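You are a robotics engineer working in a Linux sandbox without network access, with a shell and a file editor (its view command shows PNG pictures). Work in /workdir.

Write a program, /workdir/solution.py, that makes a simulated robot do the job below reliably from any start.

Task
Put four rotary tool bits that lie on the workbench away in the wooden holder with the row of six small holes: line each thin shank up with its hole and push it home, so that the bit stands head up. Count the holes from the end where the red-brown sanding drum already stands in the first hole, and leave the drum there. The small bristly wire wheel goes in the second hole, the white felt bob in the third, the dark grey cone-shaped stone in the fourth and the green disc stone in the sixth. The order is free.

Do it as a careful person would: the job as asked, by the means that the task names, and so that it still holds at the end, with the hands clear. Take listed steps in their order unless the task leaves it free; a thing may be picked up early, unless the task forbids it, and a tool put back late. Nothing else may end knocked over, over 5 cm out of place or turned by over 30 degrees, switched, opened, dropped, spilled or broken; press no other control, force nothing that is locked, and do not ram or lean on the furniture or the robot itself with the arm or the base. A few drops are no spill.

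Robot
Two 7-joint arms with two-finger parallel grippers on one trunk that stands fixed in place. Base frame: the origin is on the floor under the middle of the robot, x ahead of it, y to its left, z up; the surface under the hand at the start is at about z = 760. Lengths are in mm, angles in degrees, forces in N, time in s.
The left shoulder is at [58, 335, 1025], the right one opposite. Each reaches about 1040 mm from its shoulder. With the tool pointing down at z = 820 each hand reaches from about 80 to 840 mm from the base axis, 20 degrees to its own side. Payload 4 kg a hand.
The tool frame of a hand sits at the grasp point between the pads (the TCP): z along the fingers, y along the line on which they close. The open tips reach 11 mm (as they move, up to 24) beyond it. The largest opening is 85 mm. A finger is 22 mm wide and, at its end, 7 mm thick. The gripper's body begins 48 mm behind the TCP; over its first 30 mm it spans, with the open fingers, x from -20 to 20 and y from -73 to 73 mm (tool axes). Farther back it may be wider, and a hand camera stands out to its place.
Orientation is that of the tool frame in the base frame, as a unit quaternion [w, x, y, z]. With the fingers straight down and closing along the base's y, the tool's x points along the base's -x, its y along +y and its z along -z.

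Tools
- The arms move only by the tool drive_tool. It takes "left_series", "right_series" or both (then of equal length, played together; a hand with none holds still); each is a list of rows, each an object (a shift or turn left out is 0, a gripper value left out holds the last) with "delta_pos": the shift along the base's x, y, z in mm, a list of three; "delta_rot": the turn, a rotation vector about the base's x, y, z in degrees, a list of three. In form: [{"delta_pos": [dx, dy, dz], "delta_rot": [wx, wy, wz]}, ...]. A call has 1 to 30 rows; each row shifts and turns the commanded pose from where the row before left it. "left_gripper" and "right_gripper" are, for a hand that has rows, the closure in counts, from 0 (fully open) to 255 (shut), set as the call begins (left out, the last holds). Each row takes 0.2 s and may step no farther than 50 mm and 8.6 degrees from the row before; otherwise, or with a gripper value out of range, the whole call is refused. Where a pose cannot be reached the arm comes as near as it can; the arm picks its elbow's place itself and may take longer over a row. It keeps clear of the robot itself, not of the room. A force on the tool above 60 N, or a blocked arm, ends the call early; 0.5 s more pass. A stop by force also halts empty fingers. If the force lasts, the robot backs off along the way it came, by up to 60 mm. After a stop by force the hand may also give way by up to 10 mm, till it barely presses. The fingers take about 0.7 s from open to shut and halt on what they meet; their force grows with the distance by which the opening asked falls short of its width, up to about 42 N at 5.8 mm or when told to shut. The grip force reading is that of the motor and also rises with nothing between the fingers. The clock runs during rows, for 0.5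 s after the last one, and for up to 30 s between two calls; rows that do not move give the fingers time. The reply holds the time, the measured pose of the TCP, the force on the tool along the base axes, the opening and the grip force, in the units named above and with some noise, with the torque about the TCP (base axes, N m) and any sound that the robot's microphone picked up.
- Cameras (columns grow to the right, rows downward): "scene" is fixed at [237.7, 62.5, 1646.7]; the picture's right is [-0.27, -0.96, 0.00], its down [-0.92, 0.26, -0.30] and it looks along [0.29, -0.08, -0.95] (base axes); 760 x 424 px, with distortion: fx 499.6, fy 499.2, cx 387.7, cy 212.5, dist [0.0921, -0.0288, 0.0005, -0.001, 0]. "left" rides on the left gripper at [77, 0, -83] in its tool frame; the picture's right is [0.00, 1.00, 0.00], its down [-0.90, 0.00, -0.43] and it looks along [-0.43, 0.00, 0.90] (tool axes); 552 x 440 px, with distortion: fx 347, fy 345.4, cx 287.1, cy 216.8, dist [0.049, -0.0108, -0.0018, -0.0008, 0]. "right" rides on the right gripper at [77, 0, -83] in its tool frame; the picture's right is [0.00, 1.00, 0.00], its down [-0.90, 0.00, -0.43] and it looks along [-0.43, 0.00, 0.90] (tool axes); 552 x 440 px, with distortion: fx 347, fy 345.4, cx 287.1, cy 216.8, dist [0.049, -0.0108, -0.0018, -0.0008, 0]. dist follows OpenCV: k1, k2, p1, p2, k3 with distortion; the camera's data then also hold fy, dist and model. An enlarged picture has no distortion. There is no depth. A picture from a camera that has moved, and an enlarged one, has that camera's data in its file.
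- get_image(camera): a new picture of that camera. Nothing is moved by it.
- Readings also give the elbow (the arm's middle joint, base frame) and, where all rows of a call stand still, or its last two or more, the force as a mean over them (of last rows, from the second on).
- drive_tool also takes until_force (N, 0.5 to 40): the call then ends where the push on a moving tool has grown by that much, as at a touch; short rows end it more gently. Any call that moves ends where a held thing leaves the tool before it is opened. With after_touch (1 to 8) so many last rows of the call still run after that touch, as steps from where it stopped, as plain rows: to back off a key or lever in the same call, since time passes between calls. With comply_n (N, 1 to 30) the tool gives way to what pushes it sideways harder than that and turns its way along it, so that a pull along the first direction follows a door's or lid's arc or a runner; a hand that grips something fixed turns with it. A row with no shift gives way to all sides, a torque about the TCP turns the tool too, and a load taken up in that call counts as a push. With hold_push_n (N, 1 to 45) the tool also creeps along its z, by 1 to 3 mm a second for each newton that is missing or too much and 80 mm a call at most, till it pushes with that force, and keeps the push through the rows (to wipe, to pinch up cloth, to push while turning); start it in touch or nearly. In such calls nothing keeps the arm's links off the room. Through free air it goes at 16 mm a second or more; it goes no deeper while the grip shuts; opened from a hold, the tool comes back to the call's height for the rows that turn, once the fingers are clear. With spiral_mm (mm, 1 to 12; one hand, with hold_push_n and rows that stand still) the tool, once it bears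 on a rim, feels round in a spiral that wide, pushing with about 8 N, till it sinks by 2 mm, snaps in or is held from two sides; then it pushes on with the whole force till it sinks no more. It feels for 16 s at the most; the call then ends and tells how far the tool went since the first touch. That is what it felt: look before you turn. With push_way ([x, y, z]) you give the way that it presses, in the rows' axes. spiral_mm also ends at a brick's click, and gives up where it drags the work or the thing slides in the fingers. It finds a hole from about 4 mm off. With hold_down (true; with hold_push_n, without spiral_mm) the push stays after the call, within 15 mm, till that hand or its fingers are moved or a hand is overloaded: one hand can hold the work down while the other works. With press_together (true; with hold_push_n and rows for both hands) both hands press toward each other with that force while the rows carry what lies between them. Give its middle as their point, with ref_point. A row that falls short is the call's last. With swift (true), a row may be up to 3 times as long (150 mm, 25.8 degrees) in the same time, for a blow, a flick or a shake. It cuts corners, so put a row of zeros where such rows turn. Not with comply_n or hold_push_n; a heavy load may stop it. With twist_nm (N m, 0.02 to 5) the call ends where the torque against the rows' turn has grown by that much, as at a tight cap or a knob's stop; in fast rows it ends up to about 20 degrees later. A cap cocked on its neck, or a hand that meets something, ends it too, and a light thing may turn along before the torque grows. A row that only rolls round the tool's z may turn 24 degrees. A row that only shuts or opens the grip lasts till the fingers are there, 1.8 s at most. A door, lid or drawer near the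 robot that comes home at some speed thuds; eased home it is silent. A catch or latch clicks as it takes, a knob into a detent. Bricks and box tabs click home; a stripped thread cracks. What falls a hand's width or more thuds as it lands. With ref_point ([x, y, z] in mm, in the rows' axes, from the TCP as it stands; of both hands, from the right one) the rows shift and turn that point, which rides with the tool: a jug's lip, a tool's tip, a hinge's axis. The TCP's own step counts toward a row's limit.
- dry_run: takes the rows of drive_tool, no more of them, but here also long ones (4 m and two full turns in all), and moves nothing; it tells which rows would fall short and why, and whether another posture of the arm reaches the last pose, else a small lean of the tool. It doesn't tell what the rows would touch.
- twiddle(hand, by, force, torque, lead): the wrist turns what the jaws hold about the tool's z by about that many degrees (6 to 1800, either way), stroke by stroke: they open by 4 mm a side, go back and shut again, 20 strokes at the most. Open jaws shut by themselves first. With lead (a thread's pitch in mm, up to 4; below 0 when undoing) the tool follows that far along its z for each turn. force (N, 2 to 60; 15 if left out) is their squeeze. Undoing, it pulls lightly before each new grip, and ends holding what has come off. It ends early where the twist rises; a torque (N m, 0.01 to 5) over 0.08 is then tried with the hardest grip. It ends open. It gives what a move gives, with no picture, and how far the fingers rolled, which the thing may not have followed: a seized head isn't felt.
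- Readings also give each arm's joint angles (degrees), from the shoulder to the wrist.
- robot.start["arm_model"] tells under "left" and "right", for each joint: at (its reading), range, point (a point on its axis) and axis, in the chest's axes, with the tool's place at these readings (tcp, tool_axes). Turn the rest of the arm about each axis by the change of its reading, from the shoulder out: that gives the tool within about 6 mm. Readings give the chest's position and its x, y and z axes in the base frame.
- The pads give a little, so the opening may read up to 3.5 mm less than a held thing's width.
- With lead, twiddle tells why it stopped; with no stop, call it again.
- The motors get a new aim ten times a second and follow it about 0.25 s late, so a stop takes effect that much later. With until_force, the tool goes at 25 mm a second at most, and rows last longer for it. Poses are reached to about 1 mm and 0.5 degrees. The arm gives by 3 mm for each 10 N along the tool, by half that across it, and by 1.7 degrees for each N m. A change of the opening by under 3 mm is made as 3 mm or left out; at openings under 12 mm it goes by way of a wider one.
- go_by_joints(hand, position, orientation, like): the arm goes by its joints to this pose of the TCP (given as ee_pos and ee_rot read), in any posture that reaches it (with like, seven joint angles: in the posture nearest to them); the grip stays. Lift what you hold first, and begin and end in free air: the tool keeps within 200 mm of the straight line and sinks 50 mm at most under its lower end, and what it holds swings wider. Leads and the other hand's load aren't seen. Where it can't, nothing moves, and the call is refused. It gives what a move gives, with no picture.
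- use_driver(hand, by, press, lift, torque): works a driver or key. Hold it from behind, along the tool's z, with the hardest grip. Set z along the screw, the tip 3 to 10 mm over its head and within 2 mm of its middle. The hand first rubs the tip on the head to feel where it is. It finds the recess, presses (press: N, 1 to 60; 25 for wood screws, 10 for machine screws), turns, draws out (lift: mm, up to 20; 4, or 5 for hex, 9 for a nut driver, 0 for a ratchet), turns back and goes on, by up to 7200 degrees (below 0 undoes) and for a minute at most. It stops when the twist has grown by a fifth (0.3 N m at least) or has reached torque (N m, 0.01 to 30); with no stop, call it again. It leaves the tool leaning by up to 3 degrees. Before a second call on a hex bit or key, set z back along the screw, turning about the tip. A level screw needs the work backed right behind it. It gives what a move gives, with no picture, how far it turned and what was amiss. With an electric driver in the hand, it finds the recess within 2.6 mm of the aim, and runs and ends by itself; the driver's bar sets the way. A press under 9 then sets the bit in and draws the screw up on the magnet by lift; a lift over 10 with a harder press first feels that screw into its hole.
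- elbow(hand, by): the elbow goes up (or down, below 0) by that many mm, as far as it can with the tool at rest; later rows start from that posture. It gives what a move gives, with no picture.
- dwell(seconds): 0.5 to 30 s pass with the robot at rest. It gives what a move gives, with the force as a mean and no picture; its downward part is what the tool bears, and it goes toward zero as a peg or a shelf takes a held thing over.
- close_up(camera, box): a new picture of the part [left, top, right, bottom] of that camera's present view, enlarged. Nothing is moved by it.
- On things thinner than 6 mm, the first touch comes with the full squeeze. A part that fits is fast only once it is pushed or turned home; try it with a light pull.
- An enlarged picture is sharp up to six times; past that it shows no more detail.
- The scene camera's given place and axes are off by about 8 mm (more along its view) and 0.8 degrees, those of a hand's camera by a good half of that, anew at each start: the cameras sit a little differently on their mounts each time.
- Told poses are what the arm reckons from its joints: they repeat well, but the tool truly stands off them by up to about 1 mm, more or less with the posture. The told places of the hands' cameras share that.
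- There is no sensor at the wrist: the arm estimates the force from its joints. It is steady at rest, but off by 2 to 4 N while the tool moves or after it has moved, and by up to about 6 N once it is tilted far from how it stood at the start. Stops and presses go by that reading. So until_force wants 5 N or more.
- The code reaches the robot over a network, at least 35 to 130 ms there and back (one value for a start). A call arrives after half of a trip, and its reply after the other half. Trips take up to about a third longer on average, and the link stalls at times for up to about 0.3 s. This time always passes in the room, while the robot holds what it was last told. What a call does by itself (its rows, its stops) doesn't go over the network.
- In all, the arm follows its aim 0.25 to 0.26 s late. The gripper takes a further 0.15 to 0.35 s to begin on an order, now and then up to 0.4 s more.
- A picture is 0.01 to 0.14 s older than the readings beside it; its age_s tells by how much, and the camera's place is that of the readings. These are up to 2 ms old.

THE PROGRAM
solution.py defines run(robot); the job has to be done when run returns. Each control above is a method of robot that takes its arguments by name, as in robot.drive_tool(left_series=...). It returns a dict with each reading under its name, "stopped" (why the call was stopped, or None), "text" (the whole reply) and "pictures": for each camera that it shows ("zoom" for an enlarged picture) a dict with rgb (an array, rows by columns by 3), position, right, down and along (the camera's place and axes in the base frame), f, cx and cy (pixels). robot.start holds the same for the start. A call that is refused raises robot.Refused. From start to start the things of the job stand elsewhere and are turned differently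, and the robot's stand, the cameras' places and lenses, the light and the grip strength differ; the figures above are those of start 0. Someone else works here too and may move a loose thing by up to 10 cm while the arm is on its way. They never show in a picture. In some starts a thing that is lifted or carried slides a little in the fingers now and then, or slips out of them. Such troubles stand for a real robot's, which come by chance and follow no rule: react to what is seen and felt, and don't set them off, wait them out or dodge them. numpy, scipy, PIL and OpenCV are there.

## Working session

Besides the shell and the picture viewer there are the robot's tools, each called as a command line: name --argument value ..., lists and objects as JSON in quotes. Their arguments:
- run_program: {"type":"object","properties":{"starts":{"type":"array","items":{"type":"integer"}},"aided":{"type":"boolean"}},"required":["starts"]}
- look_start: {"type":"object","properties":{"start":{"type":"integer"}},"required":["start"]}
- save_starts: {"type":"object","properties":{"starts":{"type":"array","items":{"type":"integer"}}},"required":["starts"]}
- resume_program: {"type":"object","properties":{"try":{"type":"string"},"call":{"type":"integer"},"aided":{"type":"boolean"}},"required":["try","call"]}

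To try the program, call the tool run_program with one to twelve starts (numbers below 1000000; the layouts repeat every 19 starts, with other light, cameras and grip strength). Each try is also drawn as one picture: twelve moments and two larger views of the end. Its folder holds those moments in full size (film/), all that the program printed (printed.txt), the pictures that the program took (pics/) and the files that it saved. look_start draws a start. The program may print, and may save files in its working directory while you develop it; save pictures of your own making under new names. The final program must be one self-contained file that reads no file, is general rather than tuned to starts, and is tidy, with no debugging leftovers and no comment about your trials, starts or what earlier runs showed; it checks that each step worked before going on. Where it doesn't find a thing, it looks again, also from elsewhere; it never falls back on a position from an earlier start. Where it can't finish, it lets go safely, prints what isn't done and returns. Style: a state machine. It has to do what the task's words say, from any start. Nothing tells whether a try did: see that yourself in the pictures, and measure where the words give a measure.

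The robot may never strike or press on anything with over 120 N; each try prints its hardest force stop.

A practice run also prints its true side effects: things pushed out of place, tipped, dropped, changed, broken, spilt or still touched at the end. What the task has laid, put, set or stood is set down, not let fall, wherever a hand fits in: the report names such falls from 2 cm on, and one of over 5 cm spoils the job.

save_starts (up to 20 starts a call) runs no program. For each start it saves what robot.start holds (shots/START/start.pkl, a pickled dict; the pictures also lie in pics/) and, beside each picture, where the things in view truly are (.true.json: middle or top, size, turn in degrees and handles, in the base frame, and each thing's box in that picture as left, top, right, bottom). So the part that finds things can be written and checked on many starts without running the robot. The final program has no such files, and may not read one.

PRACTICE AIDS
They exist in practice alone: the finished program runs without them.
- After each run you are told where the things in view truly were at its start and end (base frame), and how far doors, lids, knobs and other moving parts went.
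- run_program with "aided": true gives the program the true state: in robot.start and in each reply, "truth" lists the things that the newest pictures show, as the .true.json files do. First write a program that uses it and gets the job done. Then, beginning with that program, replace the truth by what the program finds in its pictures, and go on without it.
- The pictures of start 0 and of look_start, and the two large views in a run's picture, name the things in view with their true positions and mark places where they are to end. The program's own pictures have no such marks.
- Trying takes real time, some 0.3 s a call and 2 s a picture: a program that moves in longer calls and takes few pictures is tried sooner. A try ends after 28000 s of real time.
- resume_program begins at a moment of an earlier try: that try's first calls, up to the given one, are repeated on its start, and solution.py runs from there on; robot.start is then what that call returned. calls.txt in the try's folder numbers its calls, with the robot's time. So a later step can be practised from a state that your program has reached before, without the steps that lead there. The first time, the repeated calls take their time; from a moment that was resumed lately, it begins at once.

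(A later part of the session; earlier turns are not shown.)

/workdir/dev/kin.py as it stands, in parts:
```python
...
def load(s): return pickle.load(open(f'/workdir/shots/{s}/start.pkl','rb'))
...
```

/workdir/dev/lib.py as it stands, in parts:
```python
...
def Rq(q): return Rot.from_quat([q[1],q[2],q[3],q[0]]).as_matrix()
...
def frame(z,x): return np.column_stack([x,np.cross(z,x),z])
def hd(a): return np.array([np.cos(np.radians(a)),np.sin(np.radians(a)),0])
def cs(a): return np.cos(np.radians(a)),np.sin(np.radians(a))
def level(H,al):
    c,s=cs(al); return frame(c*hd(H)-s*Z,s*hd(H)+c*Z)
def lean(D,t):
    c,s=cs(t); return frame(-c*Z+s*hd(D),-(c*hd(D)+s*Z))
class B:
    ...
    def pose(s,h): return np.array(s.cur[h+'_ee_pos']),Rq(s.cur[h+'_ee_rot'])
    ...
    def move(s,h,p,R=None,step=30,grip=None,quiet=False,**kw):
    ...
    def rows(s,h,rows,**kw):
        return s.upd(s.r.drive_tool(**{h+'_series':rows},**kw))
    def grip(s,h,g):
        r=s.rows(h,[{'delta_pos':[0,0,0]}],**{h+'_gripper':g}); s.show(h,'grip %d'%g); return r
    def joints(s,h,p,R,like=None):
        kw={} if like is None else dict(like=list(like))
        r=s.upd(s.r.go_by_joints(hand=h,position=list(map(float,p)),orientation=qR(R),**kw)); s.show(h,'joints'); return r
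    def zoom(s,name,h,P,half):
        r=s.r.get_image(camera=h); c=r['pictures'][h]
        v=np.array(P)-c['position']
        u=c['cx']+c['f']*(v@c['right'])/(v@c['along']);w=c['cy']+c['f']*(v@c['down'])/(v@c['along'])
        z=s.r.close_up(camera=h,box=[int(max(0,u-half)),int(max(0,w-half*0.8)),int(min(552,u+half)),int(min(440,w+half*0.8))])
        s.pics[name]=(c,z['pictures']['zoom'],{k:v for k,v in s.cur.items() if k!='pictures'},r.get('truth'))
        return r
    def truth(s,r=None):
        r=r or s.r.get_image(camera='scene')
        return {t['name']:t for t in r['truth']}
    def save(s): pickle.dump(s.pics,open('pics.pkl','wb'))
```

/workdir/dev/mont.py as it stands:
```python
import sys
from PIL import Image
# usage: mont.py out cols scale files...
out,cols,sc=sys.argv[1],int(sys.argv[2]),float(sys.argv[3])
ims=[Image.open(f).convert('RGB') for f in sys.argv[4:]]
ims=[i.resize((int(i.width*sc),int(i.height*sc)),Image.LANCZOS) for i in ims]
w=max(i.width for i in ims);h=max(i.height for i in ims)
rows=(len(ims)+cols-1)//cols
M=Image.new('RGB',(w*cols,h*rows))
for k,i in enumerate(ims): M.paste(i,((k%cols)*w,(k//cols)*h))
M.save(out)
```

View /workdir/my/a.png

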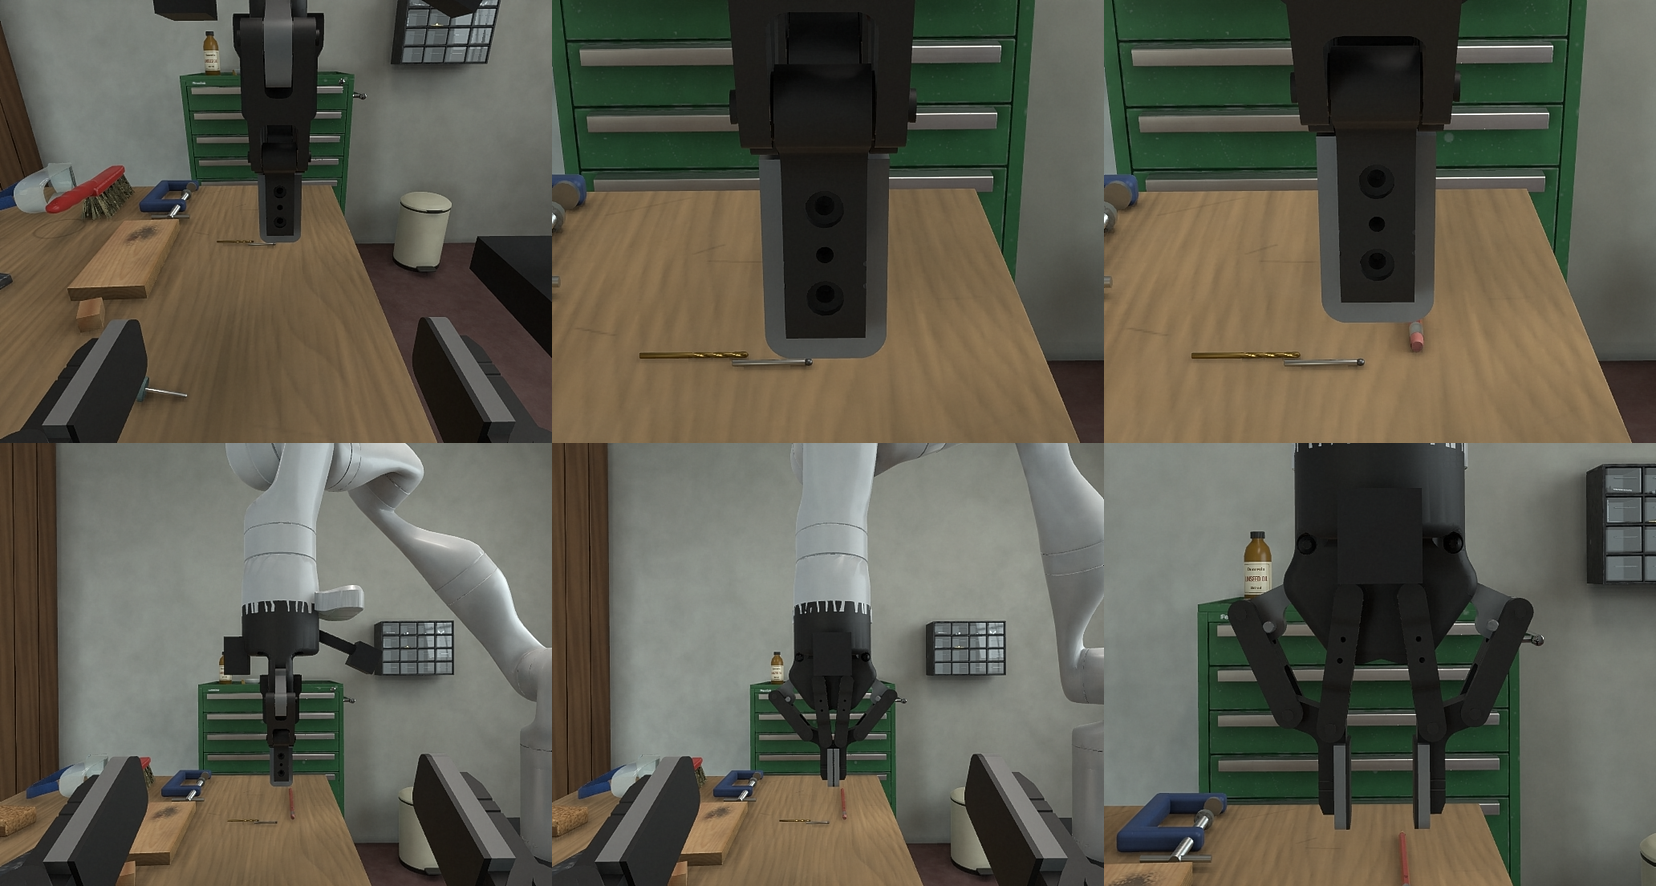

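```bash
cd /workdir; cat > /tmp/g.py <<'E'
import sys; sys.path.insert(0,'dev')
from lib import *
P=pickle.load(open('runs/005_start0/pics.pkl','rb'))
def tool(name,pts,off,axis=1):
    c,z,cur,_=P[name]
    p=np.array(cur['right_ee_pos']);R=Rq(cur['right_ee_rot'])
    for (u,v) in pts:
        u-=off[0];v-=off[1]
        d=z['along']+z['right']*(u-z['cx'])/z['f']+z['down']*(v-z['cy'])/z['f']
        o=R.T@(z['position']-p);d=R.T@d
        print(name,(u,v),o+d*(-o[axis]/d[axis]))
tool('side4',[(281,786),(270,780),(293,780),(224,637),(224,674),(243,655),(319,655),(243,612),(319,612),(382,650),(373,675),(345,660),(355,640),(363,590),(363,612),(320,590),(247,560),(316,560),(260,680),(303,680),(228,460),(264,730),(299,730)],(0,443))
tool('side6',[(1335,828),(1349,828),(1416,828),(1430,828),(1320,813),(1319,745),(1280,715),(1228,610),(1533,610),(1296,500),(1465,500),(1338,488),(1421,583),(1380,660)],(1104,443),0)
tool('side3',[(1322,300),(1434,300),(1377,322),(1317,135),(1296,125)],(1104,0))
E
python3 /tmp/g.py
cat > solution.py <<'E'
import sys; sys.path.insert(0,'/workdir/dev')
from lib import *
def run(robot):
    b=B(robot)
    h='right'
    p=np.array([600,50,900.]);R=level(60,28)
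    b.joints(h,p,R)
    log=[]
    cmd=np.zeros(3)
    def go(tag,rows):
        nonlocal cmd
        b.rows(h,[{'delta_pos':list(map(float,r))} for r in rows]); cmd=cmd+np.sum(rows,axis=0)
        e=b.pose(h)[0]-p-cmd
        print(tag,cmd,'err',e,b.cur[h+'_joint angles'],b.cur['time'])
    z=np.zeros(3)
    for i in range(3): go('z',[z]*3)
    for ax in range(3):
        e=np.eye(3)[ax]
        for k in range(10): go('s%d'%ax,[e*0.4])
        go('hold',[z]*15)
        go('back',[-e*4])
        go('hold',[z]*15)
    for k in range(3):
        go('up',[Z*10]); go('h',[z]*3)
        for j in range(10): go('dn',[-Z])
    for k in range(3):
        go('up',[Z*10]); go('slow',[-Z*0.5]*20); go('h',[z]*3)
E
```

```text
side4 (281, 343) [ 0.37  0.   32.52]
side4 (270, 337) [-10.54   0.    26.6 ]
side4 (293, 337) [12.22  0.   26.51]
side4 (224, 194) [ -56.36    0.   -114.58]
side4 (224, 231) [-56.28   0.   -78.12]
side4 (243, 212) [-37.59   0.   -96.92]
side4 (319, 212) [ 37.33   0.   -97.2 ]
side4 (243, 169) [ -37.7     0.   -139.24]
side4 (319, 169) [  37.12    0.   -139.51]
side4 (382, 207) [  99.38    0.   -102.35]
side4 (373, 232) [ 90.67   0.   -77.68]
side4 (345, 217) [ 62.98   0.   -92.36]
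side4 (355, 197) [  72.72    0.   -112.1 ]
side4 (363, 147) [  80.3     0.   -161.27]
side4 (363, 169) [  80.43    0.   -139.67]
side4 (320, 147) [  38.      0.   -161.12]
side4 (247, 117) [ -33.91    0.   -190.3 ]
side4 (316, 117) [  33.93    0.   -190.53]
side4 (260, 237) [-20.75   0.   -72.33]
side4 (303, 237) [ 21.67   0.   -72.49]
side4 (228, 17) [ -52.81   -0.   -287.97]
side4 (264, 287) [-16.64   0.   -22.93]
side4 (299, 287) [ 17.94   0.   -23.06]
side6 (231, 385) [  0.   -20.49  33.25]
side6 (245, 385) [  0.   -14.2   33.24]
side6 (312, 385) [ 0.   15.88 33.2 ]
side6 (326, 385) [ 0.   22.16 33.19]
side6 (216, 370) [  0.   -27.23  26.51]
side6 (215, 302) [  0.   -27.72  -4.06]
side6 (176, 272) [  0.   -45.22 -17.51]
side6 (124, 167) [  0.   -68.56 -64.57]
side6 (429, 167) [  0.    68.1  -64.82]
side6 (192, 57) [   0.    -38.16 -113.87]
side6 (361, 57) [   0.     37.49 -114.03]
side6 (234, 45) [   0.    -19.37 -119.28]
side6 (317, 140) [  0.    17.87 -76.83]
side6 (276, 217) [  0.    -0.43 -42.27]
side3 (218, 300) [-12.01   0.    27.07]
side3 (330, 300) [11.2   0.   27.01]
side3 (273, 322) [-0.61  0.   32.08]
side3 (213, 135) [-12.22   0.    -7.76]
side3 (192, 125) [-16.21   0.    -9.71]
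```

run_program --starts '[0]' --aided true

```text
start 0: the program ran to its end; ended at 104 s after 88 calls; force stops 0; side effects: none; picture: runs/006_start0/film.png
truly, at the start (base frame, mm): wire brush wheel middle [463.0, 25.0, 779.0], turned -126.0 degrees; bit holder second hole top [640.0, 148.0, 765.0], turned -90.0 degrees; felt polishing bob middle [520.0, 120.0, 766.0], turned 0.0 degrees; bit holder third hole top [640.0, 116.0, 765.0], turned -90.0 degrees; cone grinding stone middle [555.0, 0.0, 765.0], turned -90.0 degrees; bit holder fourth hole top [640.0, 84.0, 765.0], turned -90.0 degrees; disc grinding stone middle [598.0, -120.0, 766.0], turned -90.0 degrees; bit holder sixth hole top [640.0, 20.0, 765.0], turned -90.0 degrees; sanding drum middle [640.0, 180.0, 786.0], turned -90.0 degrees; bit holder middle [640.0, 100.0, 771.0], turned -90.0 degrees; engraving burr middle [529.0, -400.0, 762.0], turned -90.0 degrees; wood scrap middle [705.0, -220.0, 769.0], turned -70.0 degrees; drill bit middle [571.0, -410.0, 761.0], turned -90.0 degrees; pine offcut middle [710.0, -360.0, 769.0], turned -87.0 degrees; pencil middle [480.0, -500.0, 764.0], turned -90.0 degrees; depth guide thumb screw middle [839.0, -102.0, 819.0], turned to 0.0 degrees (shut 0.0, open 180.0)
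truly, at the end (base frame, mm): wire brush wheel middle [463.0, 25.0, 779.0], turned -126.0 degrees; bit holder second hole top [640.0, 148.0, 765.0], turned -90.0 degrees; felt polishing bob middle [520.0, 120.0, 766.0], turned 0.0 degrees; bit holder third hole top [640.0, 116.0, 765.0], turned -90.0 degrees; cone grinding stone middle [555.0, 0.0, 765.0], turned -90.0 degrees; bit holder fourth hole top [640.0, 84.0, 765.0], turned -90.0 degrees; bit holder sixth hole top [640.0, 20.0, 765.0], turned -90.0 degrees; bit holder middle [640.0, 100.0, 771.0], turned -90.0 degrees; sanding drum middle [640.0, 180.0, 786.0], turned -90.0 degrees; rotary tool speed dial middle [804.0, 39.0, 816.0], turned to 120.0 degrees (shut 0.0, open 180.0); rotary tool power switch middle [812.0, 6.0, 815.0], slid to 0.0 (shut 0.0, open 13.0); rotary tool middle [813.0, 3.0, 786.0], turned -166.0 degrees; depth guide thumb screw middle [839.0, -102.0, 819.0], turned to 0.0 degrees (shut 0.0, open 180.0); depth guide middle [839.0, -100.0, 789.0], turned -166.0 degrees; depth guide bell middle [843.0, -119.0, 793.0], slid to -0.0 (shut 0.0, open 12.0); wood scrap middle [705.0, -220.0, 769.0], turned -70.0 degrees
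truly, parts that move: depth guide thumb screw turns from 0 (shut) to 180 (open) degrees: 0 at the start, 0 to 0 on the way, 0 at the end; rotary tool speed dial turns from 0 (shut) to 180 (open) degrees: 120 at the start, 120 to 120 on the way, 120 at the end; rotary tool power switch slides from 0 (shut) to 13 (open) mm: 0 at the start, 0 to 0 on the way, 0 at the end; shaft lock button slides from 0 (shut) to 3 (open) mm: -0 at the start, -0 to -0 on the way, -0 at the end; depth guide bell slides from 0 (shut) to 12 (open) mm: -0 at the start, -0 to -0 on the way, -0 at the end
[-0. -0.  6.] err [-0.1 -0.2  0.5] [-14.6, 59.3, -55.4, 109.0, 10.7, -17.1, 45.9] 70.4
dn [-0. -0.  5.] err [0.1 0.  0.3] [-14.6, 59.4, -55.3, 109.1, 10.8, -17.2, 46.0] 71.2
dn [-0. -0.  4.] err [-0.2  0.   0.3] [-14.5, 59.5, -55.2, 109.1, 10.8, -17.4, 46.0] 71.9
dn [-0. -0.  3.] err [-0.1  0.   0.1] [-14.5, 59.7, -55.2, 109.1, 10.9, -17.5, 46.1] 72.7
dn [-0. -0.  2.] err [-0.2  0.1  0. ] [-14.5, 59.8, -55.1, 109.1, 11.0, -17.6, 46.1] 73.4
dn [-0. -0.  1.] err [0.  0.  0.1] [-14.4, 60.0, -55.1, 109.1, 11.0, -17.7, 46.1] 74.2
dn [-0. -0.  0.] err [-0.1  0.  -0.2] [-14.4, 60.1, -55.0, 109.1, 11.1, -17.8, 46.2] 74.9
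up [-0. -0. 10.] err [-0.1 -0.2  0.5] [-14.6, 58.7, -55.5, 109.1, 10.6, -16.9, 45.6] 75.7
h [-0. -0. 10.] err [-0.3  0.   0.1] [-14.6, 58.8, -55.5, 109.1, 10.6, -16.9, 45.6] 76.9
dn [-0. -0.  9.] err [ 0.4 -0.2  0. ] [-14.7, 59.0, -55.5, 108.9, 10.7, -16.8, 45.7] 77.6
dn [-0. -0.  8.] err [ 0.2  0.  -0.2] [-14.6, 59.1, -55.4, 109.0, 10.8, -16.9, 45.7] 78.5
dn [-0. -0.  7.] err [ 0.2 -0.1 -0.2] [-14.6, 59.2, -55.3, 109.0, 10.9, -17.1, 45.7] 79.2
dn [-0. -0.  6.] err [ 0.2 -0.1 -0.2] [-14.6, 59.4, -55.3, 109.0, 10.9, -17.2, 45.8] 80.0
dn [-0. -0.  5.] err [ 0.2 -0.1  0.7] [-14.6, 59.4, -55.3, 109.0, 10.9, -17.2, 45.8] 80.8
dn [-0. -0.  4.] err [ 0.  -0.1  0.5] [-14.5, 59.5, -55.2, 109.0, 11.0, -17.3, 45.8] 81.5
dn [-0. -0.  3.] err [0.  0.  0.4] [-14.5, 59.6, -55.1, 109.1, 11.1, -17.4, 45.9] 82.3
dn [-0. -0.  2.] err [0.1 0.2 0.2] [-14.5, 59.8, -55.1, 109.1, 11.1, -17.6, 45.9] 83.0
dn [-0. -0.  1.] err [0.  0.1 0. ] [-14.4, 59.9, -55.0, 109.1, 11.2, -17.7, 45.9] 83.8
dn [-0. -0.  0.] err [-0.3  0.1  0. ] [-14.4, 60.0, -55.0, 109.1, 11.3, -17.8, 46.0] 84.6
up [-0. -0. 10.] err [-0.1 -0.2 -0.4] [-14.6, 58.8, -55.4, 109.1, 10.8, -16.9, 45.5] 85.3
slow [-0. -0.  0.] err [-0.2  0.1 -0.5] [-14.3, 60.1, -54.8, 109.1, 11.4, -17.9, 45.8] 89.9
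h [-0. -0.  0.] err [-0.2  0.1 -0.5] [-14.3, 60.0, -54.9, 109.1, 11.4, -17.9, 45.8] 91.1
up [-0. -0. 10.] err [ 0.1  0.  -0.3] [-14.6, 58.7, -55.3, 109.0, 10.9, -16.9, 45.2] 91.8
slow [-0. -0.  0.] err [-0.2  0.3  0.1] [-14.3, 59.9, -54.8, 109.1, 11.5, -17.8, 45.6] 96.4
h [-0. -0.  0.] err [-0.2  0.3  0.2] [-14.3, 59.9, -54.8, 109.1, 11.5, -17.8, 45.6] 97.6
up [-0. -0. 10.] err [0.6 0.2 0. ] [-14.5, 58.7, -55.3, 108.9, 11.1, -16.8, 45.0] 98.3
slow [-0. -0.  0.] err [ 0.6  0.3 -0.1] [-14.3, 60.0, -54.8, 109.0, 11.7, -17.8, 45.4] 102.9
h [-0. -0.  0.] err [0.7 0.3 0. ] [-14.3, 59.9, -54.8, 109.0, 11.7, -17.8, 45.4] 104.0
```

```bash
cd /workdir; cat runs/006_start0/printed.txt | head -75
```

```text
joints right 5.9 [599.7, 49.7, 899.5] [-0.258, 0.742, 0.428, 0.447] F [-0.3, -2.4, -1.8] gap 85.3 0.0 None [-15.  60. -55. 109.  11. -18.  47.]
z [0. 0. 0.] err [-0.2 -0.3 -0.4] [-14.5, 60.2, -55.2, 109.2, 10.6, -17.8, 46.8] 7.0
z [0. 0. 0.] err [-0.2 -0.3 -0.4] [-14.6, 60.2, -55.2, 109.2, 10.6, -17.8, 46.8] 8.2
z [0. 0. 0.] err [-0.2 -0.3 -0.4] [-14.6, 60.2, -55.2, 109.2, 10.6, -17.8, 46.8] 9.4
s0 [0.4 0.  0. ] err [-0.6 -0.3 -0.4] [-14.5, 60.2, -55.2, 109.2, 10.6, -17.8, 46.8] 10.1
s0 [0.8 0.  0. ] err [-0.  -0.6 -0.3] [-14.6, 60.3, -55.2, 109.0, 10.7, -17.6, 46.8] 10.9
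s0 [1.2 0.  0. ] err [-0.5 -0.5 -0.4] [-14.6, 60.3, -55.2, 109.0, 10.7, -17.7, 46.8] 11.7
s0 [1.6 0.  0. ] err [ 0.4 -0.5 -0.4] [-14.6, 60.4, -55.3, 108.8, 10.8, -17.4, 46.8] 12.4
s0 [2. 0. 0.] err [-0.2 -0.4 -0.4] [-14.6, 60.4, -55.3, 108.8, 10.8, -17.5, 46.8] 13.2
s0 [2.4 0.  0. ] err [-0.6 -0.5 -0.4] [-14.6, 60.4, -55.3, 108.8, 10.8, -17.5, 46.8] 14.0
s0 [2.8 0.  0. ] err [-0.2 -0.2 -0.4] [-14.6, 60.4, -55.3, 108.6, 10.8, -17.3, 46.8] 14.7
s0 [3.2 0.  0. ] err [-0.5 -0.4 -0.1] [-14.6, 60.4, -55.3, 108.6, 10.8, -17.3, 46.8] 15.5
s0 [3.6 0.  0. ] err [ 0.4 -0.4  0.3] [-14.6, 60.4, -55.3, 108.4, 10.9, -17.1, 46.8] 16.2
s0 [4. 0. 0.] err [-0.2 -0.3  0.1] [-14.6, 60.4, -55.3, 108.4, 10.9, -17.1, 46.8] 17.0
hold [4. 0. 0.] err [-0.2 -0.3  0.2] [-14.6, 60.4, -55.3, 108.4, 10.9, -17.1, 46.8] 20.6
back [-0.  0.  0.] err [0.1 0.5 0. ] [-14.4, 60.2, -55.1, 109.0, 10.6, -17.8, 46.7] 21.3
hold [-0.  0.  0.] err [0.4 0.4 0.1] [-14.4, 60.2, -55.2, 109.0, 10.7, -17.7, 46.7] 24.9
s1 [-0.   0.4  0. ] err [ 0.4 -0.   0.1] [-14.4, 60.2, -55.2, 109.0, 10.7, -17.7, 46.7] 25.6
s1 [-0.   0.8  0. ] err [ 0.4 -0.4  0.1] [-14.4, 60.2, -55.2, 109.0, 10.7, -17.7, 46.7] 26.4
s1 [-0.   1.2  0. ] err [-0.2  0.6 -0.1] [-14.2, 60.1, -55.1, 109.1, 10.5, -17.9, 46.7] 27.2
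s1 [-0.   1.6  0. ] err [-0.2  0.1  0. ] [-14.2, 60.1, -55.1, 109.1, 10.5, -17.9, 46.7] 27.9
s1 [-0.  2.  0.] err [-0.2 -0.3 -0.1] [-14.2, 60.1, -55.1, 109.1, 10.5, -17.9, 46.7] 28.7
s1 [-0.   2.4  0. ] err [-0.1  0.3  0. ] [-14.0, 60.1, -55.0, 108.9, 10.5, -17.9, 46.6] 29.4
s1 [-0.   2.8  0. ] err [-0.2 -0.2  0. ] [-14.1, 60.1, -55.0, 108.9, 10.5, -17.9, 46.6] 30.2
s1 [-0.   3.2  0. ] err [-0.2 -0.6  0. ] [-14.1, 60.1, -55.0, 108.9, 10.5, -17.9, 46.6] 31.0
s1 [-0.   3.6  0. ] err [ 0.3 -0.1  0.1] [-13.9, 60.1, -54.9, 108.8, 10.4, -17.9, 46.6] 31.7
s1 [-0.  4.  0.] err [ 0.2 -0.5  0.2] [-13.9, 60.1, -55.0, 108.8, 10.4, -17.9, 46.6] 32.5
hold [-0.  4.  0.] err [ 0.2 -0.5  0.1] [-13.9, 60.1, -55.0, 108.8, 10.4, -17.9, 46.6] 36.0
back [-0. -0.  0.] err [ 0.  -0.1 -0.1] [-14.5, 60.2, -55.2, 109.1, 10.7, -17.7, 46.6] 36.8
hold [-0. -0.  0.] err [ 0.1  0.1 -0.1] [-14.5, 60.2, -55.2, 109.1, 10.7, -17.8, 46.6] 40.4
s2 [-0.  -0.   0.4] err [ 0.1  0.1 -0.5] [-14.5, 60.2, -55.2, 109.1, 10.7, -17.8, 46.6] 41.1
s2 [-0.  -0.   0.8] err [-0.1  0.   0.3] [-14.5, 60.1, -55.2, 109.1, 10.7, -17.6, 46.6] 41.9
s2 [-0.  -0.   1.2] err [0. 0. 0.] [-14.5, 60.0, -55.2, 109.1, 10.7, -17.7, 46.6] 42.7
s2 [-0.  -0.   1.6] err [ 0.   0.  -0.5] [-14.5, 60.1, -55.2, 109.1, 10.7, -17.7, 46.6] 43.4
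s2 [-0. -0.  2.] err [0.  0.  0.1] [-14.5, 59.9, -55.3, 109.1, 10.6, -17.6, 46.5] 44.2
s2 [-0.  -0.   2.4] err [ 0.   0.1 -0.3] [-14.5, 59.9, -55.3, 109.1, 10.6, -17.6, 46.5] 44.9
s2 [-0.  -0.   2.8] err [-0.1  0.1  0.4] [-14.6, 59.8, -55.3, 109.1, 10.6, -17.5, 46.5] 45.7
s2 [-0.  -0.   3.2] err [-0.1  0.1  0. ] [-14.6, 59.8, -55.3, 109.1, 10.6, -17.5, 46.5] 46.5
s2 [-0.  -0.   3.6] err [-0.1  0.1 -0.4] [-14.6, 59.8, -55.3, 109.1, 10.6, -17.5, 46.5] 47.2
s2 [-0. -0.  4.] err [-0.2  0.1 -0.1] [-14.6, 59.7, -55.3, 109.1, 10.5, -17.4, 46.4] 48.0
hold [-0. -0.  4.] err [-0.2  0.1 -0.1] [-14.6, 59.7, -55.3, 109.1, 10.5, -17.4, 46.4] 51.5
back [-0. -0. -0.] err [ 0.2  0.3 -0.1] [-14.5, 60.2, -55.1, 109.1, 10.8, -17.8, 46.6] 52.3
hold [-0. -0. -0.] err [ 0.2  0.2 -0.1] [-14.5, 60.2, -55.1, 109.1, 10.8, -17.8, 46.6] 55.9
up [-0. -0. 10.] err [ 0.2 -0.3 -0.4] [-14.7, 58.9, -55.6, 109.0, 10.3, -16.8, 46.0] 56.6
h [-0. -0. 10.] err [ 0.1 -0.1  0. ] [-14.7, 58.9, -55.6, 109.0, 10.3, -16.8, 46.0] 57.8
dn [-0. -0.  9.] err [ 0.   0.1 -0.2] [-14.7, 59.0, -55.6, 109.0, 10.4, -16.9, 46.0] 58.6
dn [-0. -0.  8.] err [-0.3  0.2 -0.4] [-14.7, 59.1, -55.5, 109.0, 10.5, -17.0, 46.1] 59.3
dn [-0. -0.  7.] err [-0.3  0.3 -0.2] [-14.6, 59.3, -55.4, 109.1, 10.5, -17.1, 46.1] 60.1
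dn [-0. -0.  6.] err [-0.2  0.3 -0.5] [-14.6, 59.4, -55.4, 109.1, 10.6, -17.2, 46.2] 60.8
dn [-0. -0.  5.] err [-0.3 -0.1 -0.5] [-14.6, 59.5, -55.3, 109.1, 10.6, -17.3, 46.2] 61.6
dn [-0. -0.  4.] err [-0.4  0.   0.4] [-14.6, 59.5, -55.3, 109.1, 10.6, -17.4, 46.2] 62.4
dn [-0. -0.  3.] err [-0.4  0.   0.6] [-14.5, 59.7, -55.2, 109.1, 10.7, -17.5, 46.2] 63.1
dn [-0. -0.  2.] err [-0.4  0.   0.4] [-14.5, 59.8, -55.2, 109.1, 10.8, -17.6, 46.3] 63.9
dn [-0. -0.  1.] err [-0.4  0.2  0.1] [-14.5, 60.0, -55.1, 109.2, 10.9, -17.7, 46.3] 64.7
dn [-0. -0.  0.] err [-0.6  0.2  0. ] [-14.4, 60.1, -55.1, 109.2, 10.9, -17.8, 46.3] 65.4
up [-0. -0. 10.] err [ 0.4 -0.4  0.3] [-14.7, 58.8, -55.5, 108.9, 10.5, -16.7, 45.8] 66.2
h [-0. -0. 10.] err [ 0.1 -0.1 -0.1] [-14.7, 58.9, -55.5, 109.0, 10.5, -16.8, 45.8] 67.3
dn [-0. -0.  9.] err [ 0.2  0.1 -0.4] [-14.7, 59.0, -55.5, 109.0, 10.6, -16.9, 45.9] 68.1
dn [-0. -0.  8.] err [-0.1 -0.1 -0.5] [-14.6, 59.1, -55.4, 109.0, 10.6, -17.0, 45.9] 68.8
dn [-0. -0.  7.] err [ 0.  -0.3 -0.5] [-14.6, 59.3, -55.4, 109.0, 10.7, -17.1, 45.9] 69.6
dn [-0. -0.  6.] err [-0.1 -0.2  0.5] [-14.6, 59.3, -55.4, 109.0, 10.7, -17.1, 45.9] 70.4
dn [-0. -0.  5.] err [0.1 0.  0.3] [-14.6, 59.4, -55.3, 109.1, 10.8, -17.2, 46.0] 71.2
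dn [-0. -0.  4.] err [-0.2  0.   0.3] [-14.5, 59.5, -55.2, 109.1, 10.8, -17.4, 46.0] 71.9
dn [-0. -0.  3.] err [-0.1  0.   0.1] [-14.5, 59.7, -55.2, 109.1, 10.9, -17.5, 46.1] 72.7
dn [-0. -0.  2.] err [-0.2  0.1  0. ] [-14.5, 59.8, -55.1, 109.1, 11.0, -17.6, 46.1] 73.4
dn [-0. -0.  1.] err [0.  0.  0.1] [-14.4, 60.0, -55.1, 109.1, 11.0, -17.7, 46.1] 74.2
dn [-0. -0.  0.] err [-0.1  0.  -0.2] [-14.4, 60.1, -55.0, 109.1, 11.1, -17.8, 46.2] 74.9
up [-0. -0. 10.] err [-0.1 -0.2  0.5] [-14.6, 58.7, -55.5, 109.1, 10.6, -16.9, 45.6] 75.7
h [-0. -0. 10.] err [-0.3  0.   0.1] [-14.6, 58.8, -55.5, 109.1, 10.6, -16.9, 45.6] 76.9
dn [-0. -0.  9.] err [ 0.4 -0.2  0. ] [-14.7, 59.0, -55.5, 108.9, 10.7, -16.8, 45.7] 77.6
dn [-0. -0.  8.] err [ 0.2  0.  -0.2] [-14.6, 59.1, -55.4, 109.0, 10.8, -16.9, 45.7] 78.5
dn [-0. -0.  7.] err [ 0.2 -0.1 -0.2] [-14.6, 59.2, -55.3, 109.0, 10.9, -17.1, 45.7] 79.2
dn [-0. -0.  6.] err [ 0.2 -0.1 -0.2] [-14.6, 59.4, -55.3, 109.0, 10.9, -17.2, 45.8] 80.0
dn [-0. -0.  5.] err [ 0.2 -0.1  0.7] [-14.6, 59.4, -55.3, 109.0, 10.9, -17.2, 45.8] 80.8
dn [-0. -0.  4.] err [ 0.  -0.1  0.5] [-14.5, 59.5, -55.2, 109.0, 11.0, -17.3, 45.8] 81.5
```

```bash
cd /workdir; cat > solution.py <<'E'
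import sys; sys.path.insert(0,'/workdir/dev')
from lib import *
def under(H,al):
    R=level(H,al); return frame(R[:,2],-R[:,0])
def run(robot):
    b=B(robot)
    def tr(n):
        T=b.truth()
        if n in T: print('   truth',n,T[n]['centre'],T[n]['yaw'],T[n]['tilt'],'holder',T.get('bit holder',{}).get('centre'))
    def one(h,o,name,head,u,D,t,L,dia,hole,H,OH):
        R=lean(D,t) if D is not None else level(H,t)
        off=np.array([5.,0,20.])
        p=head-R@off
        low=p[2]+min((R@np.array([x,0,24]))[2] for x in (-11,11))
        if low<761: 
            p=p+Z*(761-low); off=R.T@(head-p)
        print(name,'off',off)
        b.joints(h,p+Z*90,R)
        b.grip(h,int(255-3*(dia+12)))
        b.move(h,p+Z*15,R); b.move(h,p,R,step=5)
        b.zoom(name+'0',h,head+u*15,70)
        b.grip(h,255)
        b.zoom(name+'1',h,head+u*15,70)
        b.move(h,p+Z*80,R)
        ut=R.T@u; a=np.degrees(np.arctan2(ut[2],-ut[0]))
        R2=level(H,a)
        p2=hole+Z*(L+3)-R2@off
        b.joints(h,p2+Z*50,R2)
        Ro=under(OH,45)
        cam=hole-hd(OH)*200+Z*65
        b.joints(o,cam-Ro@np.array([77,0,-83.])+Z*50,Ro)
        b.move(o,cam-Ro@np.array([77,0,-83.]),Ro)
        b.move(h,p2,R2,step=10);b.move(h,p2,R2)
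        tr(name)
        b.zoom(name+'2',h,hole+Z*12,70)
        b.zoom(name+'3',o,hole+Z*20,60)
        b.move(h,p2-Z*22,R2,step=1,until_force=6)
        tr(name)
        b.zoom(name+'4',o,hole+Z*20,60)
        b.grip(h,int(255-3*(dia+10)))
        p3=b.pose(h)[0]-R2[:,2]*25
        b.move(h,p3,R2,step=10);b.move(h,p3+Z*100,R2)
        b.zoom(name+'5',o,hole+Z*20,60)
        tr(name)
        b.move(o,b.pose(o)[0]+Z*120+[0,100 if o=='left' else -100,0])
    c,s=cs(9);c2,s2=cs(14)
    one('left','right','wire brush wheel',np.array([463,25,797.]),-Z,None,40,37,19,np.array([640,148,782.]),-70,50)
    b.move('left',[480,300,1000])
    one('right','left','felt polishing bob',np.array([520,105,766.5]),hd(90),90,25,35,13,np.array([640,116,782.]),70,-45)
    one('right','left','cone grinding stone',np.array([555,0,765.3])+14.5*np.array([c,0,s]),np.array([-c,0,-s]),180,16,40,16,np.array([640,84,782.]),70,-45)
    one('right','left','disc grinding stone',np.array([598,-120,765.8])+17*np.array([c2,0,s2]),np.array([-c2,0,-s2]),180,12,36,19.5,np.array([640,20,782.]),70,-45)
    b.save()
E
```

```text
(no output)
```

run_program --starts '[0]' --aided true

```text
start 0: the program crashed; ended at 45 s after 43 calls; force stops 0; side effects: bit felt is still touched; picture: runs/007_start0/film.png
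truly, at the start (base frame, mm): wire brush wheel middle [463.0, 25.0, 779.0], turned -126.0 degrees; bit holder second hole top [640.0, 148.0, 765.0], turned -90.0 degrees; felt polishing bob middle [520.0, 120.0, 766.0], turned 0.0 degrees; bit holder third hole top [640.0, 116.0, 765.0], turned -90.0 degrees; cone grinding stone middle [555.0, 0.0, 765.0], turned -90.0 degrees; bit holder fourth hole top [640.0, 84.0, 765.0], turned -90.0 degrees; disc grinding stone middle [598.0, -120.0, 766.0], turned -90.0 degrees; bit holder sixth hole top [640.0, 20.0, 765.0], turned -90.0 degrees; sanding drum middle [640.0, 180.0, 786.0], turned -90.0 degrees; bit holder middle [640.0, 100.0, 771.0], turned -90.0 degrees; engraving burr middle [529.0, -400.0, 762.0], turned -90.0 degrees; wood scrap middle [705.0, -220.0, 769.0], turned -70.0 degrees; drill bit middle [571.0, -410.0, 761.0], turned -90.0 degrees; pine offcut middle [710.0, -360.0, 769.0], turned -87.0 degrees; pencil middle [480.0, -500.0, 764.0], turned -90.0 degrees; depth guide thumb screw middle [839.0, -102.0, 819.0], turned to 0.0 degrees (shut 0.0, open 180.0)
truly, at the end (base frame, mm): wire brush wheel middle [636.0, 153.0, 794.0], turned -125.0 degrees; bit holder second hole top [640.0, 148.0, 765.0], turned -90.0 degrees; felt polishing bob middle [519.0, 119.0, 846.0], turned 0.0 degrees; bit holder third hole top [640.0, 116.0, 765.0], turned -90.0 degrees; cone grinding stone middle [555.0, 0.0, 765.0], turned -90.0 degrees; bit holder fourth hole top [640.0, 84.0, 765.0], turned -90.0 degrees; disc grinding stone middle [598.0, -120.0, 766.0], turned -90.0 degrees; bit holder sixth hole top [640.0, 20.0, 765.0], turned -90.0 degrees; bit holder middle [640.0, 100.0, 771.0], turned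 -90.0 degrees; sanding drum middle [640.0, 180.0, 786.0], turned -90.0 degrees; rotary tool speed dial middle [804.0, 39.0, 816.0], turned to 120.0 degrees (shut 0.0, open 180.0); rotary tool power switch middle [812.0, 6.0, 815.0], slid to 0.0 (shut 0.0, open 13.0); rotary tool middle [813.0, 3.0, 786.0], turned -166.0 degrees; depth guide thumb screw middle [839.0, -102.0, 819.0], turned to 0.0 degrees (shut 0.0, open 180.0); wood scrap middle [705.0, -220.0, 769.0], turned -70.0 degrees; depth guide middle [839.0, -100.0, 789.0], turned -166.0 degrees
truly, parts that move: depth guide thumb screw turns from 0 (shut) to 180 (open) degrees: 0 at the start, 0 to 0 on the way, 0 at the end; rotary tool speed dial turns from 0 (shut) to 180 (open) degrees: 120 at the start, 120 to 120 on the way, 120 at the end; rotary tool power switch slides from 0 (shut) to 13 (open) mm: 0 at the start, 0 to 0 on the way, 0 at the end; shaft lock button slides from 0 (shut) to 3 (open) mm: -0 at the start, -0 to -0 on the way, -0 at the end; depth guide bell slides from 0 (shut) to 12 (open) mm: -0 at the start, -0 to -0 on the way, -0 at the end
5.0 22 holder [640.0, 100.0, 771.0]
move err [ 0.3 -0.4  0.4] 0.11 right 31.8 [584.6, -19.1, 964.1] [0.349, -0.39, 0.837, 0.161] F [-1.3, -1.4, -0.4] gap 85.3 0.0 None [-15.  38. -54. 107.  63.  11. 150.]
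move err [-0.1 -0.2  0. ] 0.10 left 33.9 [479.9, 299.8, 1000.0] [0.241, 0.742, -0.52, 0.346] F [-1.7, -1.7, -1.3] gap 29.2 0.0 None [-74.  43. -70. 109. -14.  46.  92.]
felt polishing bob off [ 5.28  0.   20.6 ]
joints right 38.4 [519.9, 101.1, 877.4] [-0.154, 0.691, -0.689, -0.155] F [0.9, -0.7, 1.5] gap 85.3 0.1 None [ 43.  44.  18.  81. 135. -52.  86.]
grip 180 right 39.9 [519.9, 100.9, 877.2] [-0.154, 0.691, -0.689, -0.155] F [0.6, -0.6, 1.4] gap 24.8 0.1 None [ 43.  44.  18.  81. 135. -52.  86.]
move err [-0.4  -0.08  0.2 ] 0.43 right 41.2 [519.6, 101.0, 802.6] [0.152, -0.689, 0.693, 0.151] F [0.2, -0.4, 0.1] gap 24.8 0.0 None [ 42.  50.  15.  84. 130. -44.  92.]
move err [0.7  0.82 0.2 ] 0.36 right 42.6 [520.7, 101.9, 787.6] [-0.151, 0.692, -0.689, -0.152] F [-0.2, -0.4, 0.0] gap 24.8 0.0 None [ 41.  51.  14.  84. 130. -43.  94.]
grip 255 right 44.1 [520.5, 101.8, 787.7] [-0.154, 0.691, -0.689, -0.153] F [-0.2, -0.3, 0.4] gap 11.6 41.8 None [ 41.  51.  14.  84. 130. -42.  94.]
move err [-0.7  -0.28 -0.1 ] 0.24 right 45.4 [519.3, 100.8, 867.3] [-0.153, 0.692, -0.689, -0.153] F [-0.3, -0.6, -0.4] gap 11.6 42.0 None [ 44.  44.  19.  82. 134. -51.  88.]
Traceback (most recent call last):
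  File "solution.py", line 49, in run
    one('right','left','felt polishing bob',np.array([520,105,766.5]),hd(90),90,25,35,13,np.array([640,116,782.]),70,-45)
    ~~~^^^^^^^^^^^^^^^^^^^^^^^^^^^^^^^^^^^^^^^^^^^^^^^^^^^^^^^^^^^^^^^^^^^^^^^^^^^^^^^^^^^^^^^^^^^^^^^^^^^^^^^^^^^^^^^^^^
  File "solution.py", line 28, in one
    b.joints(h,p2+Z*50,R2)
    ~~~~~~~~^^^^^^^^^^^^^^
  File "/workdir/dev/lib.py", line 39, in joints
    r=s.upd(s.r.go_by_joints(hand=h,position=list(map(float,p)),orientation=qR(R),**kw)); s.show(h,'joints'); return r
            ~~~~~~~~~~~~~~~~^^^^^^^^^^^^^^^^^^^^^^^^^^^^^^^^^^^^^^^^^^^^^^^^^^^^^^^^^^^
Refused: it found no way there; nothing moved
```

```bash
cd /workdir; grep -v '^joints' runs/007_start0/printed.txt | sed 's/\[[^]]*\] F/F/' | cut -c1-150 | head -40;  python3 dev/mont.py my/a.png 6 0.6 runs/007_start0/pics/*zoom*.png
```

```text
wire brush wheel off [ 5.  0. 20.]
grip 162 left 6.6 [456.8, 42.8, 896.0] F [-1.6, -1.3, -1.7] gap 30.9 0.0 None [-31.  50. -64. 128. -14.  -7.  75.]
move err [-0.06 -0.62 -0.53] 0.54 left 8.1 [456.6, 41.8, 820.5] F [-1.2, -0.3, -0.8] gap 30.9 0.0 None [-26.  62. -57. 129.  -6. -17.  76.]
move err [-0.26  0.68  0.37] 0.30 left 9.2 [456.4, 43.1, 806.4] F [-0.7, -1.6, -2.2] gap 30.9 0.1 None [-26.  64. -56. 129.  -4. -19.  77.]
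grip 255 left 10.7 [456.2, 43.0, 806.6] F [-0.6, -1.4, -2.0] gap 18.7 41.9 None [-26.  64. -56. 129.  -4. -19.  77.]
move err [ 0.54 -0.22  0.77] 0.18 left 12.0 [457.2, 42.2, 886.8] F [-2.8, -0.9, -2.4] gap 18.7 42.0 None [-30.  51. -62. 128.  -9.  -8.  71.]
move err [0.43 0.04 1.14] 0.42 right 20.8 [584.6, 81.5, 843.9] F [-0.7, -1.7, -1.0] gap 85.3 0.0 None [ 30.  44.  -3. 105.  42. -16. 153.]
move err [-0.76  0.18 -1.13] 0.16 left 22.6 [632.9, 165.6, 829.9] F [-1.8, -2.2, -2.0] gap 18.7 41.7 None [-36.  65. -53.  96.  -8.  23.  89.]
move err [ 0.94 -0.22  0.47] 0.13 left 23.3 [634.6, 165.2, 831.5] F [-1.8, -2.5, -2.2] gap 18.7 41.4 None [-36.  65. -53.  95.  -8.  23.  89.]
   truth wire brush wheel [641.0, 147.0, 804.0] -126.0 0 holder [640.0, 100.0, 771.0]
move err [ 0.84  0.08 19.67] 0.13 left 25.8 [634.5, 165.5, 828.7] F [-1.1, -2.1, -0.5] gap 18.7 41.9 stopped in row 7 (left hand): the force on the to
   truth wire brush wheel [641.0, 147.0, 801.0] -126.0 0 holder [640.0, 100.0, 771.0]
grip 168 left 27.1 [634.4, 165.5, 828.6] F [-1.2, -2.3, -1.5] gap 29.2 0.0 None [-36.  65. -53.  95.  -8.  23.  89.]
move err [-0.35 -0.4   0.43] 0.48 left 28.3 [627.5, 183.1, 845.1] F [-1.2, -1.3, -3.2] gap 29.2 0.0 None [-39.  63. -53.  96.  -8.  26.  89.]
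move err [-0.45  0.4  -0.57] 0.26 left 29.7 [627.4, 183.9, 944.1] F [-1.3, -1.5, -3.5] gap 29.2 0.1 None [-40.  52. -56.  93. -11.  35.  82.]
   truth wire brush wheel [636.0, 153.0, 794.0] -125.0 22 holder [640.0, 100.0, 771.0]
move err [ 0.3 -0.4  0.4] 0.11 right 31.8 [584.6, -19.1, 964.1] F [-1.3, -1.4, -0.4] gap 85.3 0.0 None [-15.  38. -54. 107.  63.  11. 150.]
move err [-0.1 -0.2  0. ] 0.10 left 33.9 [479.9, 299.8, 1000.0] F [-1.7, -1.7, -1.3] gap 29.2 0.0 None [-74.  43. -70. 109. -14.  46.  92.]
felt polishing bob off [ 5.28  0.   20.6 ]
grip 180 right 39.9 [519.9, 100.9, 877.2] F [0.6, -0.6, 1.4] gap 24.8 0.1 None [ 43.  44.  18.  81. 135. -52.  86.]
move err [-0.4  -0.08  0.2 ] 0.43 right 41.2 [519.6, 101.0, 802.6] F [0.2, -0.4, 0.1] gap 24.8 0.0 None [ 42.  50.  15.  84. 130. -44.  92.]
move err [0.7  0.82 0.2 ] 0.36 right 42.6 [520.7, 101.9, 787.6] F [-0.2, -0.4, 0.0] gap 24.8 0.0 None [ 41.  51.  14.  84. 130. -43.  94.]
grip 255 right 44.1 [520.5, 101.8, 787.7] F [-0.2, -0.3, 0.4] gap 11.6 41.8 None [ 41.  51.  14.  84. 130. -42.  94.]
move err [-0.7  -0.28 -0.1 ] 0.24 right 45.4 [519.3, 100.8, 867.3] F [-0.3, -0.6, -0.4] gap 11.6 42.0 None [ 44.  44.  19.  82. 134. -51.  88.]
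Traceback (most recent call last):
  File "solution.py", line 49, in run
    one('right','left','felt polishing bob',np.array([520,105,766.5]),hd(90),90,25,35,13,np.array([640,116,782.]),70,-45)
    ~~~^^^^^^^^^^^^^^^^^^^^^^^^^^^^^^^^^^^^^^^^^^^^^^^^^^^^^^^^^^^^^^^^^^^^^^^^^^^^^^^^^^^^^^^^^^^^^^^^^^^^^^^^^^^^^^^^^^
  File "solution.py", line 28, in one
    b.joints(h,p2+Z*50,R2)
    ~~~~~~~~^^^^^^^^^^^^^^
  File "/workdir/dev/lib.py", line 39, in joints
    r=s.upd(s.r.go_by_joints(hand=h,position=list(map(float,p)),orientation=qR(R),**kw)); s.show(h,'joints'); return r
            ~~~~~~~~~~~~~~~~^^^^^^^^^^^^^^^^^^^^^^^^^^^^^^^^^^^^^^^^^^^^^^^^^^^^^^^^^^^
```

View /workdir/my/a.png

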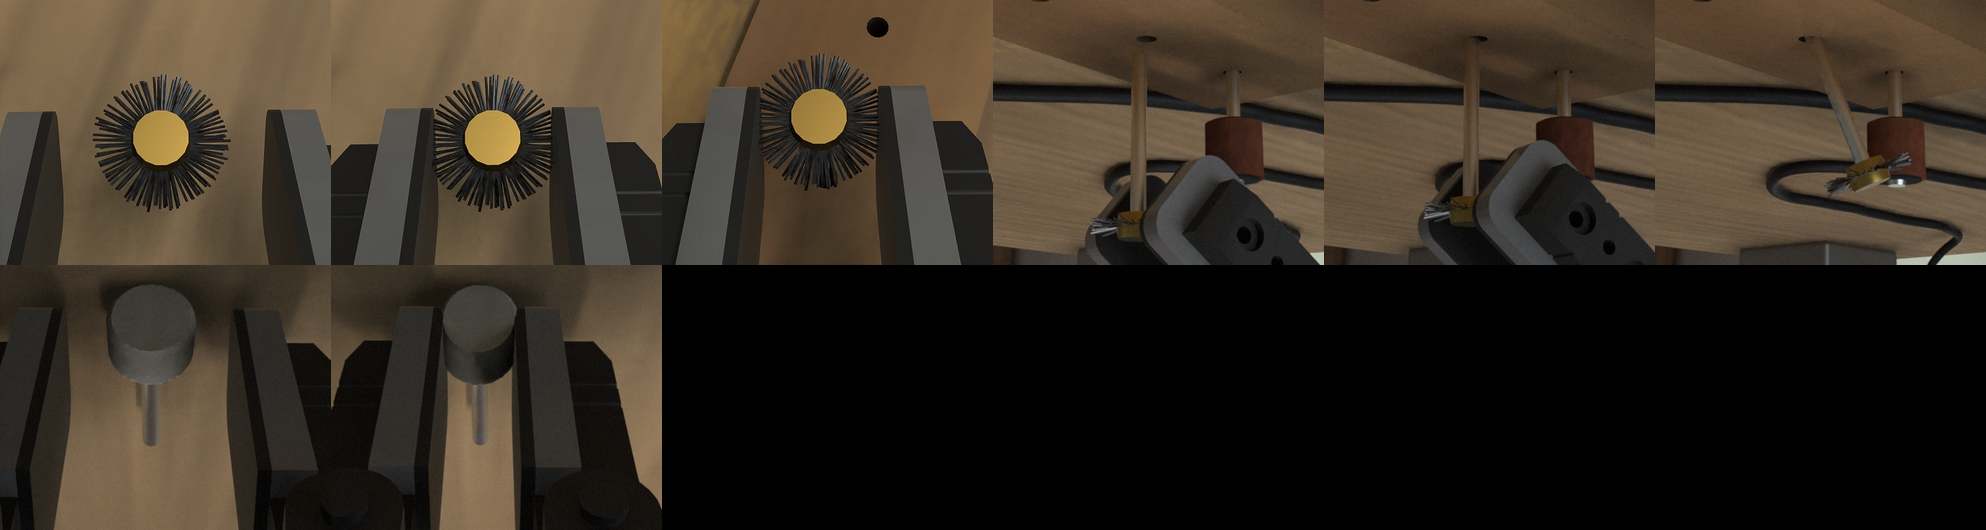

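```bash
cd /workdir; ls runs/007_start0/pics/*zoom*.png | head -8; python3 dev/mont.py my/a.png 2 1.6 $(ls runs/007_start0/pics/*zoom*.png | sed -n '4p;6p')
```

```text
runs/007_start0/pics/007_zoom.png
runs/007_start0/pics/011_zoom.png
runs/007_start0/pics/021_zoom.png
runs/007_start0/pics/023_zoom.png
runs/007_start0/pics/027_zoom.png
runs/007_start0/pics/032_zoom.png
runs/007_start0/pics/042_zoom.png
runs/007_start0/pics/046_zoom.png
```

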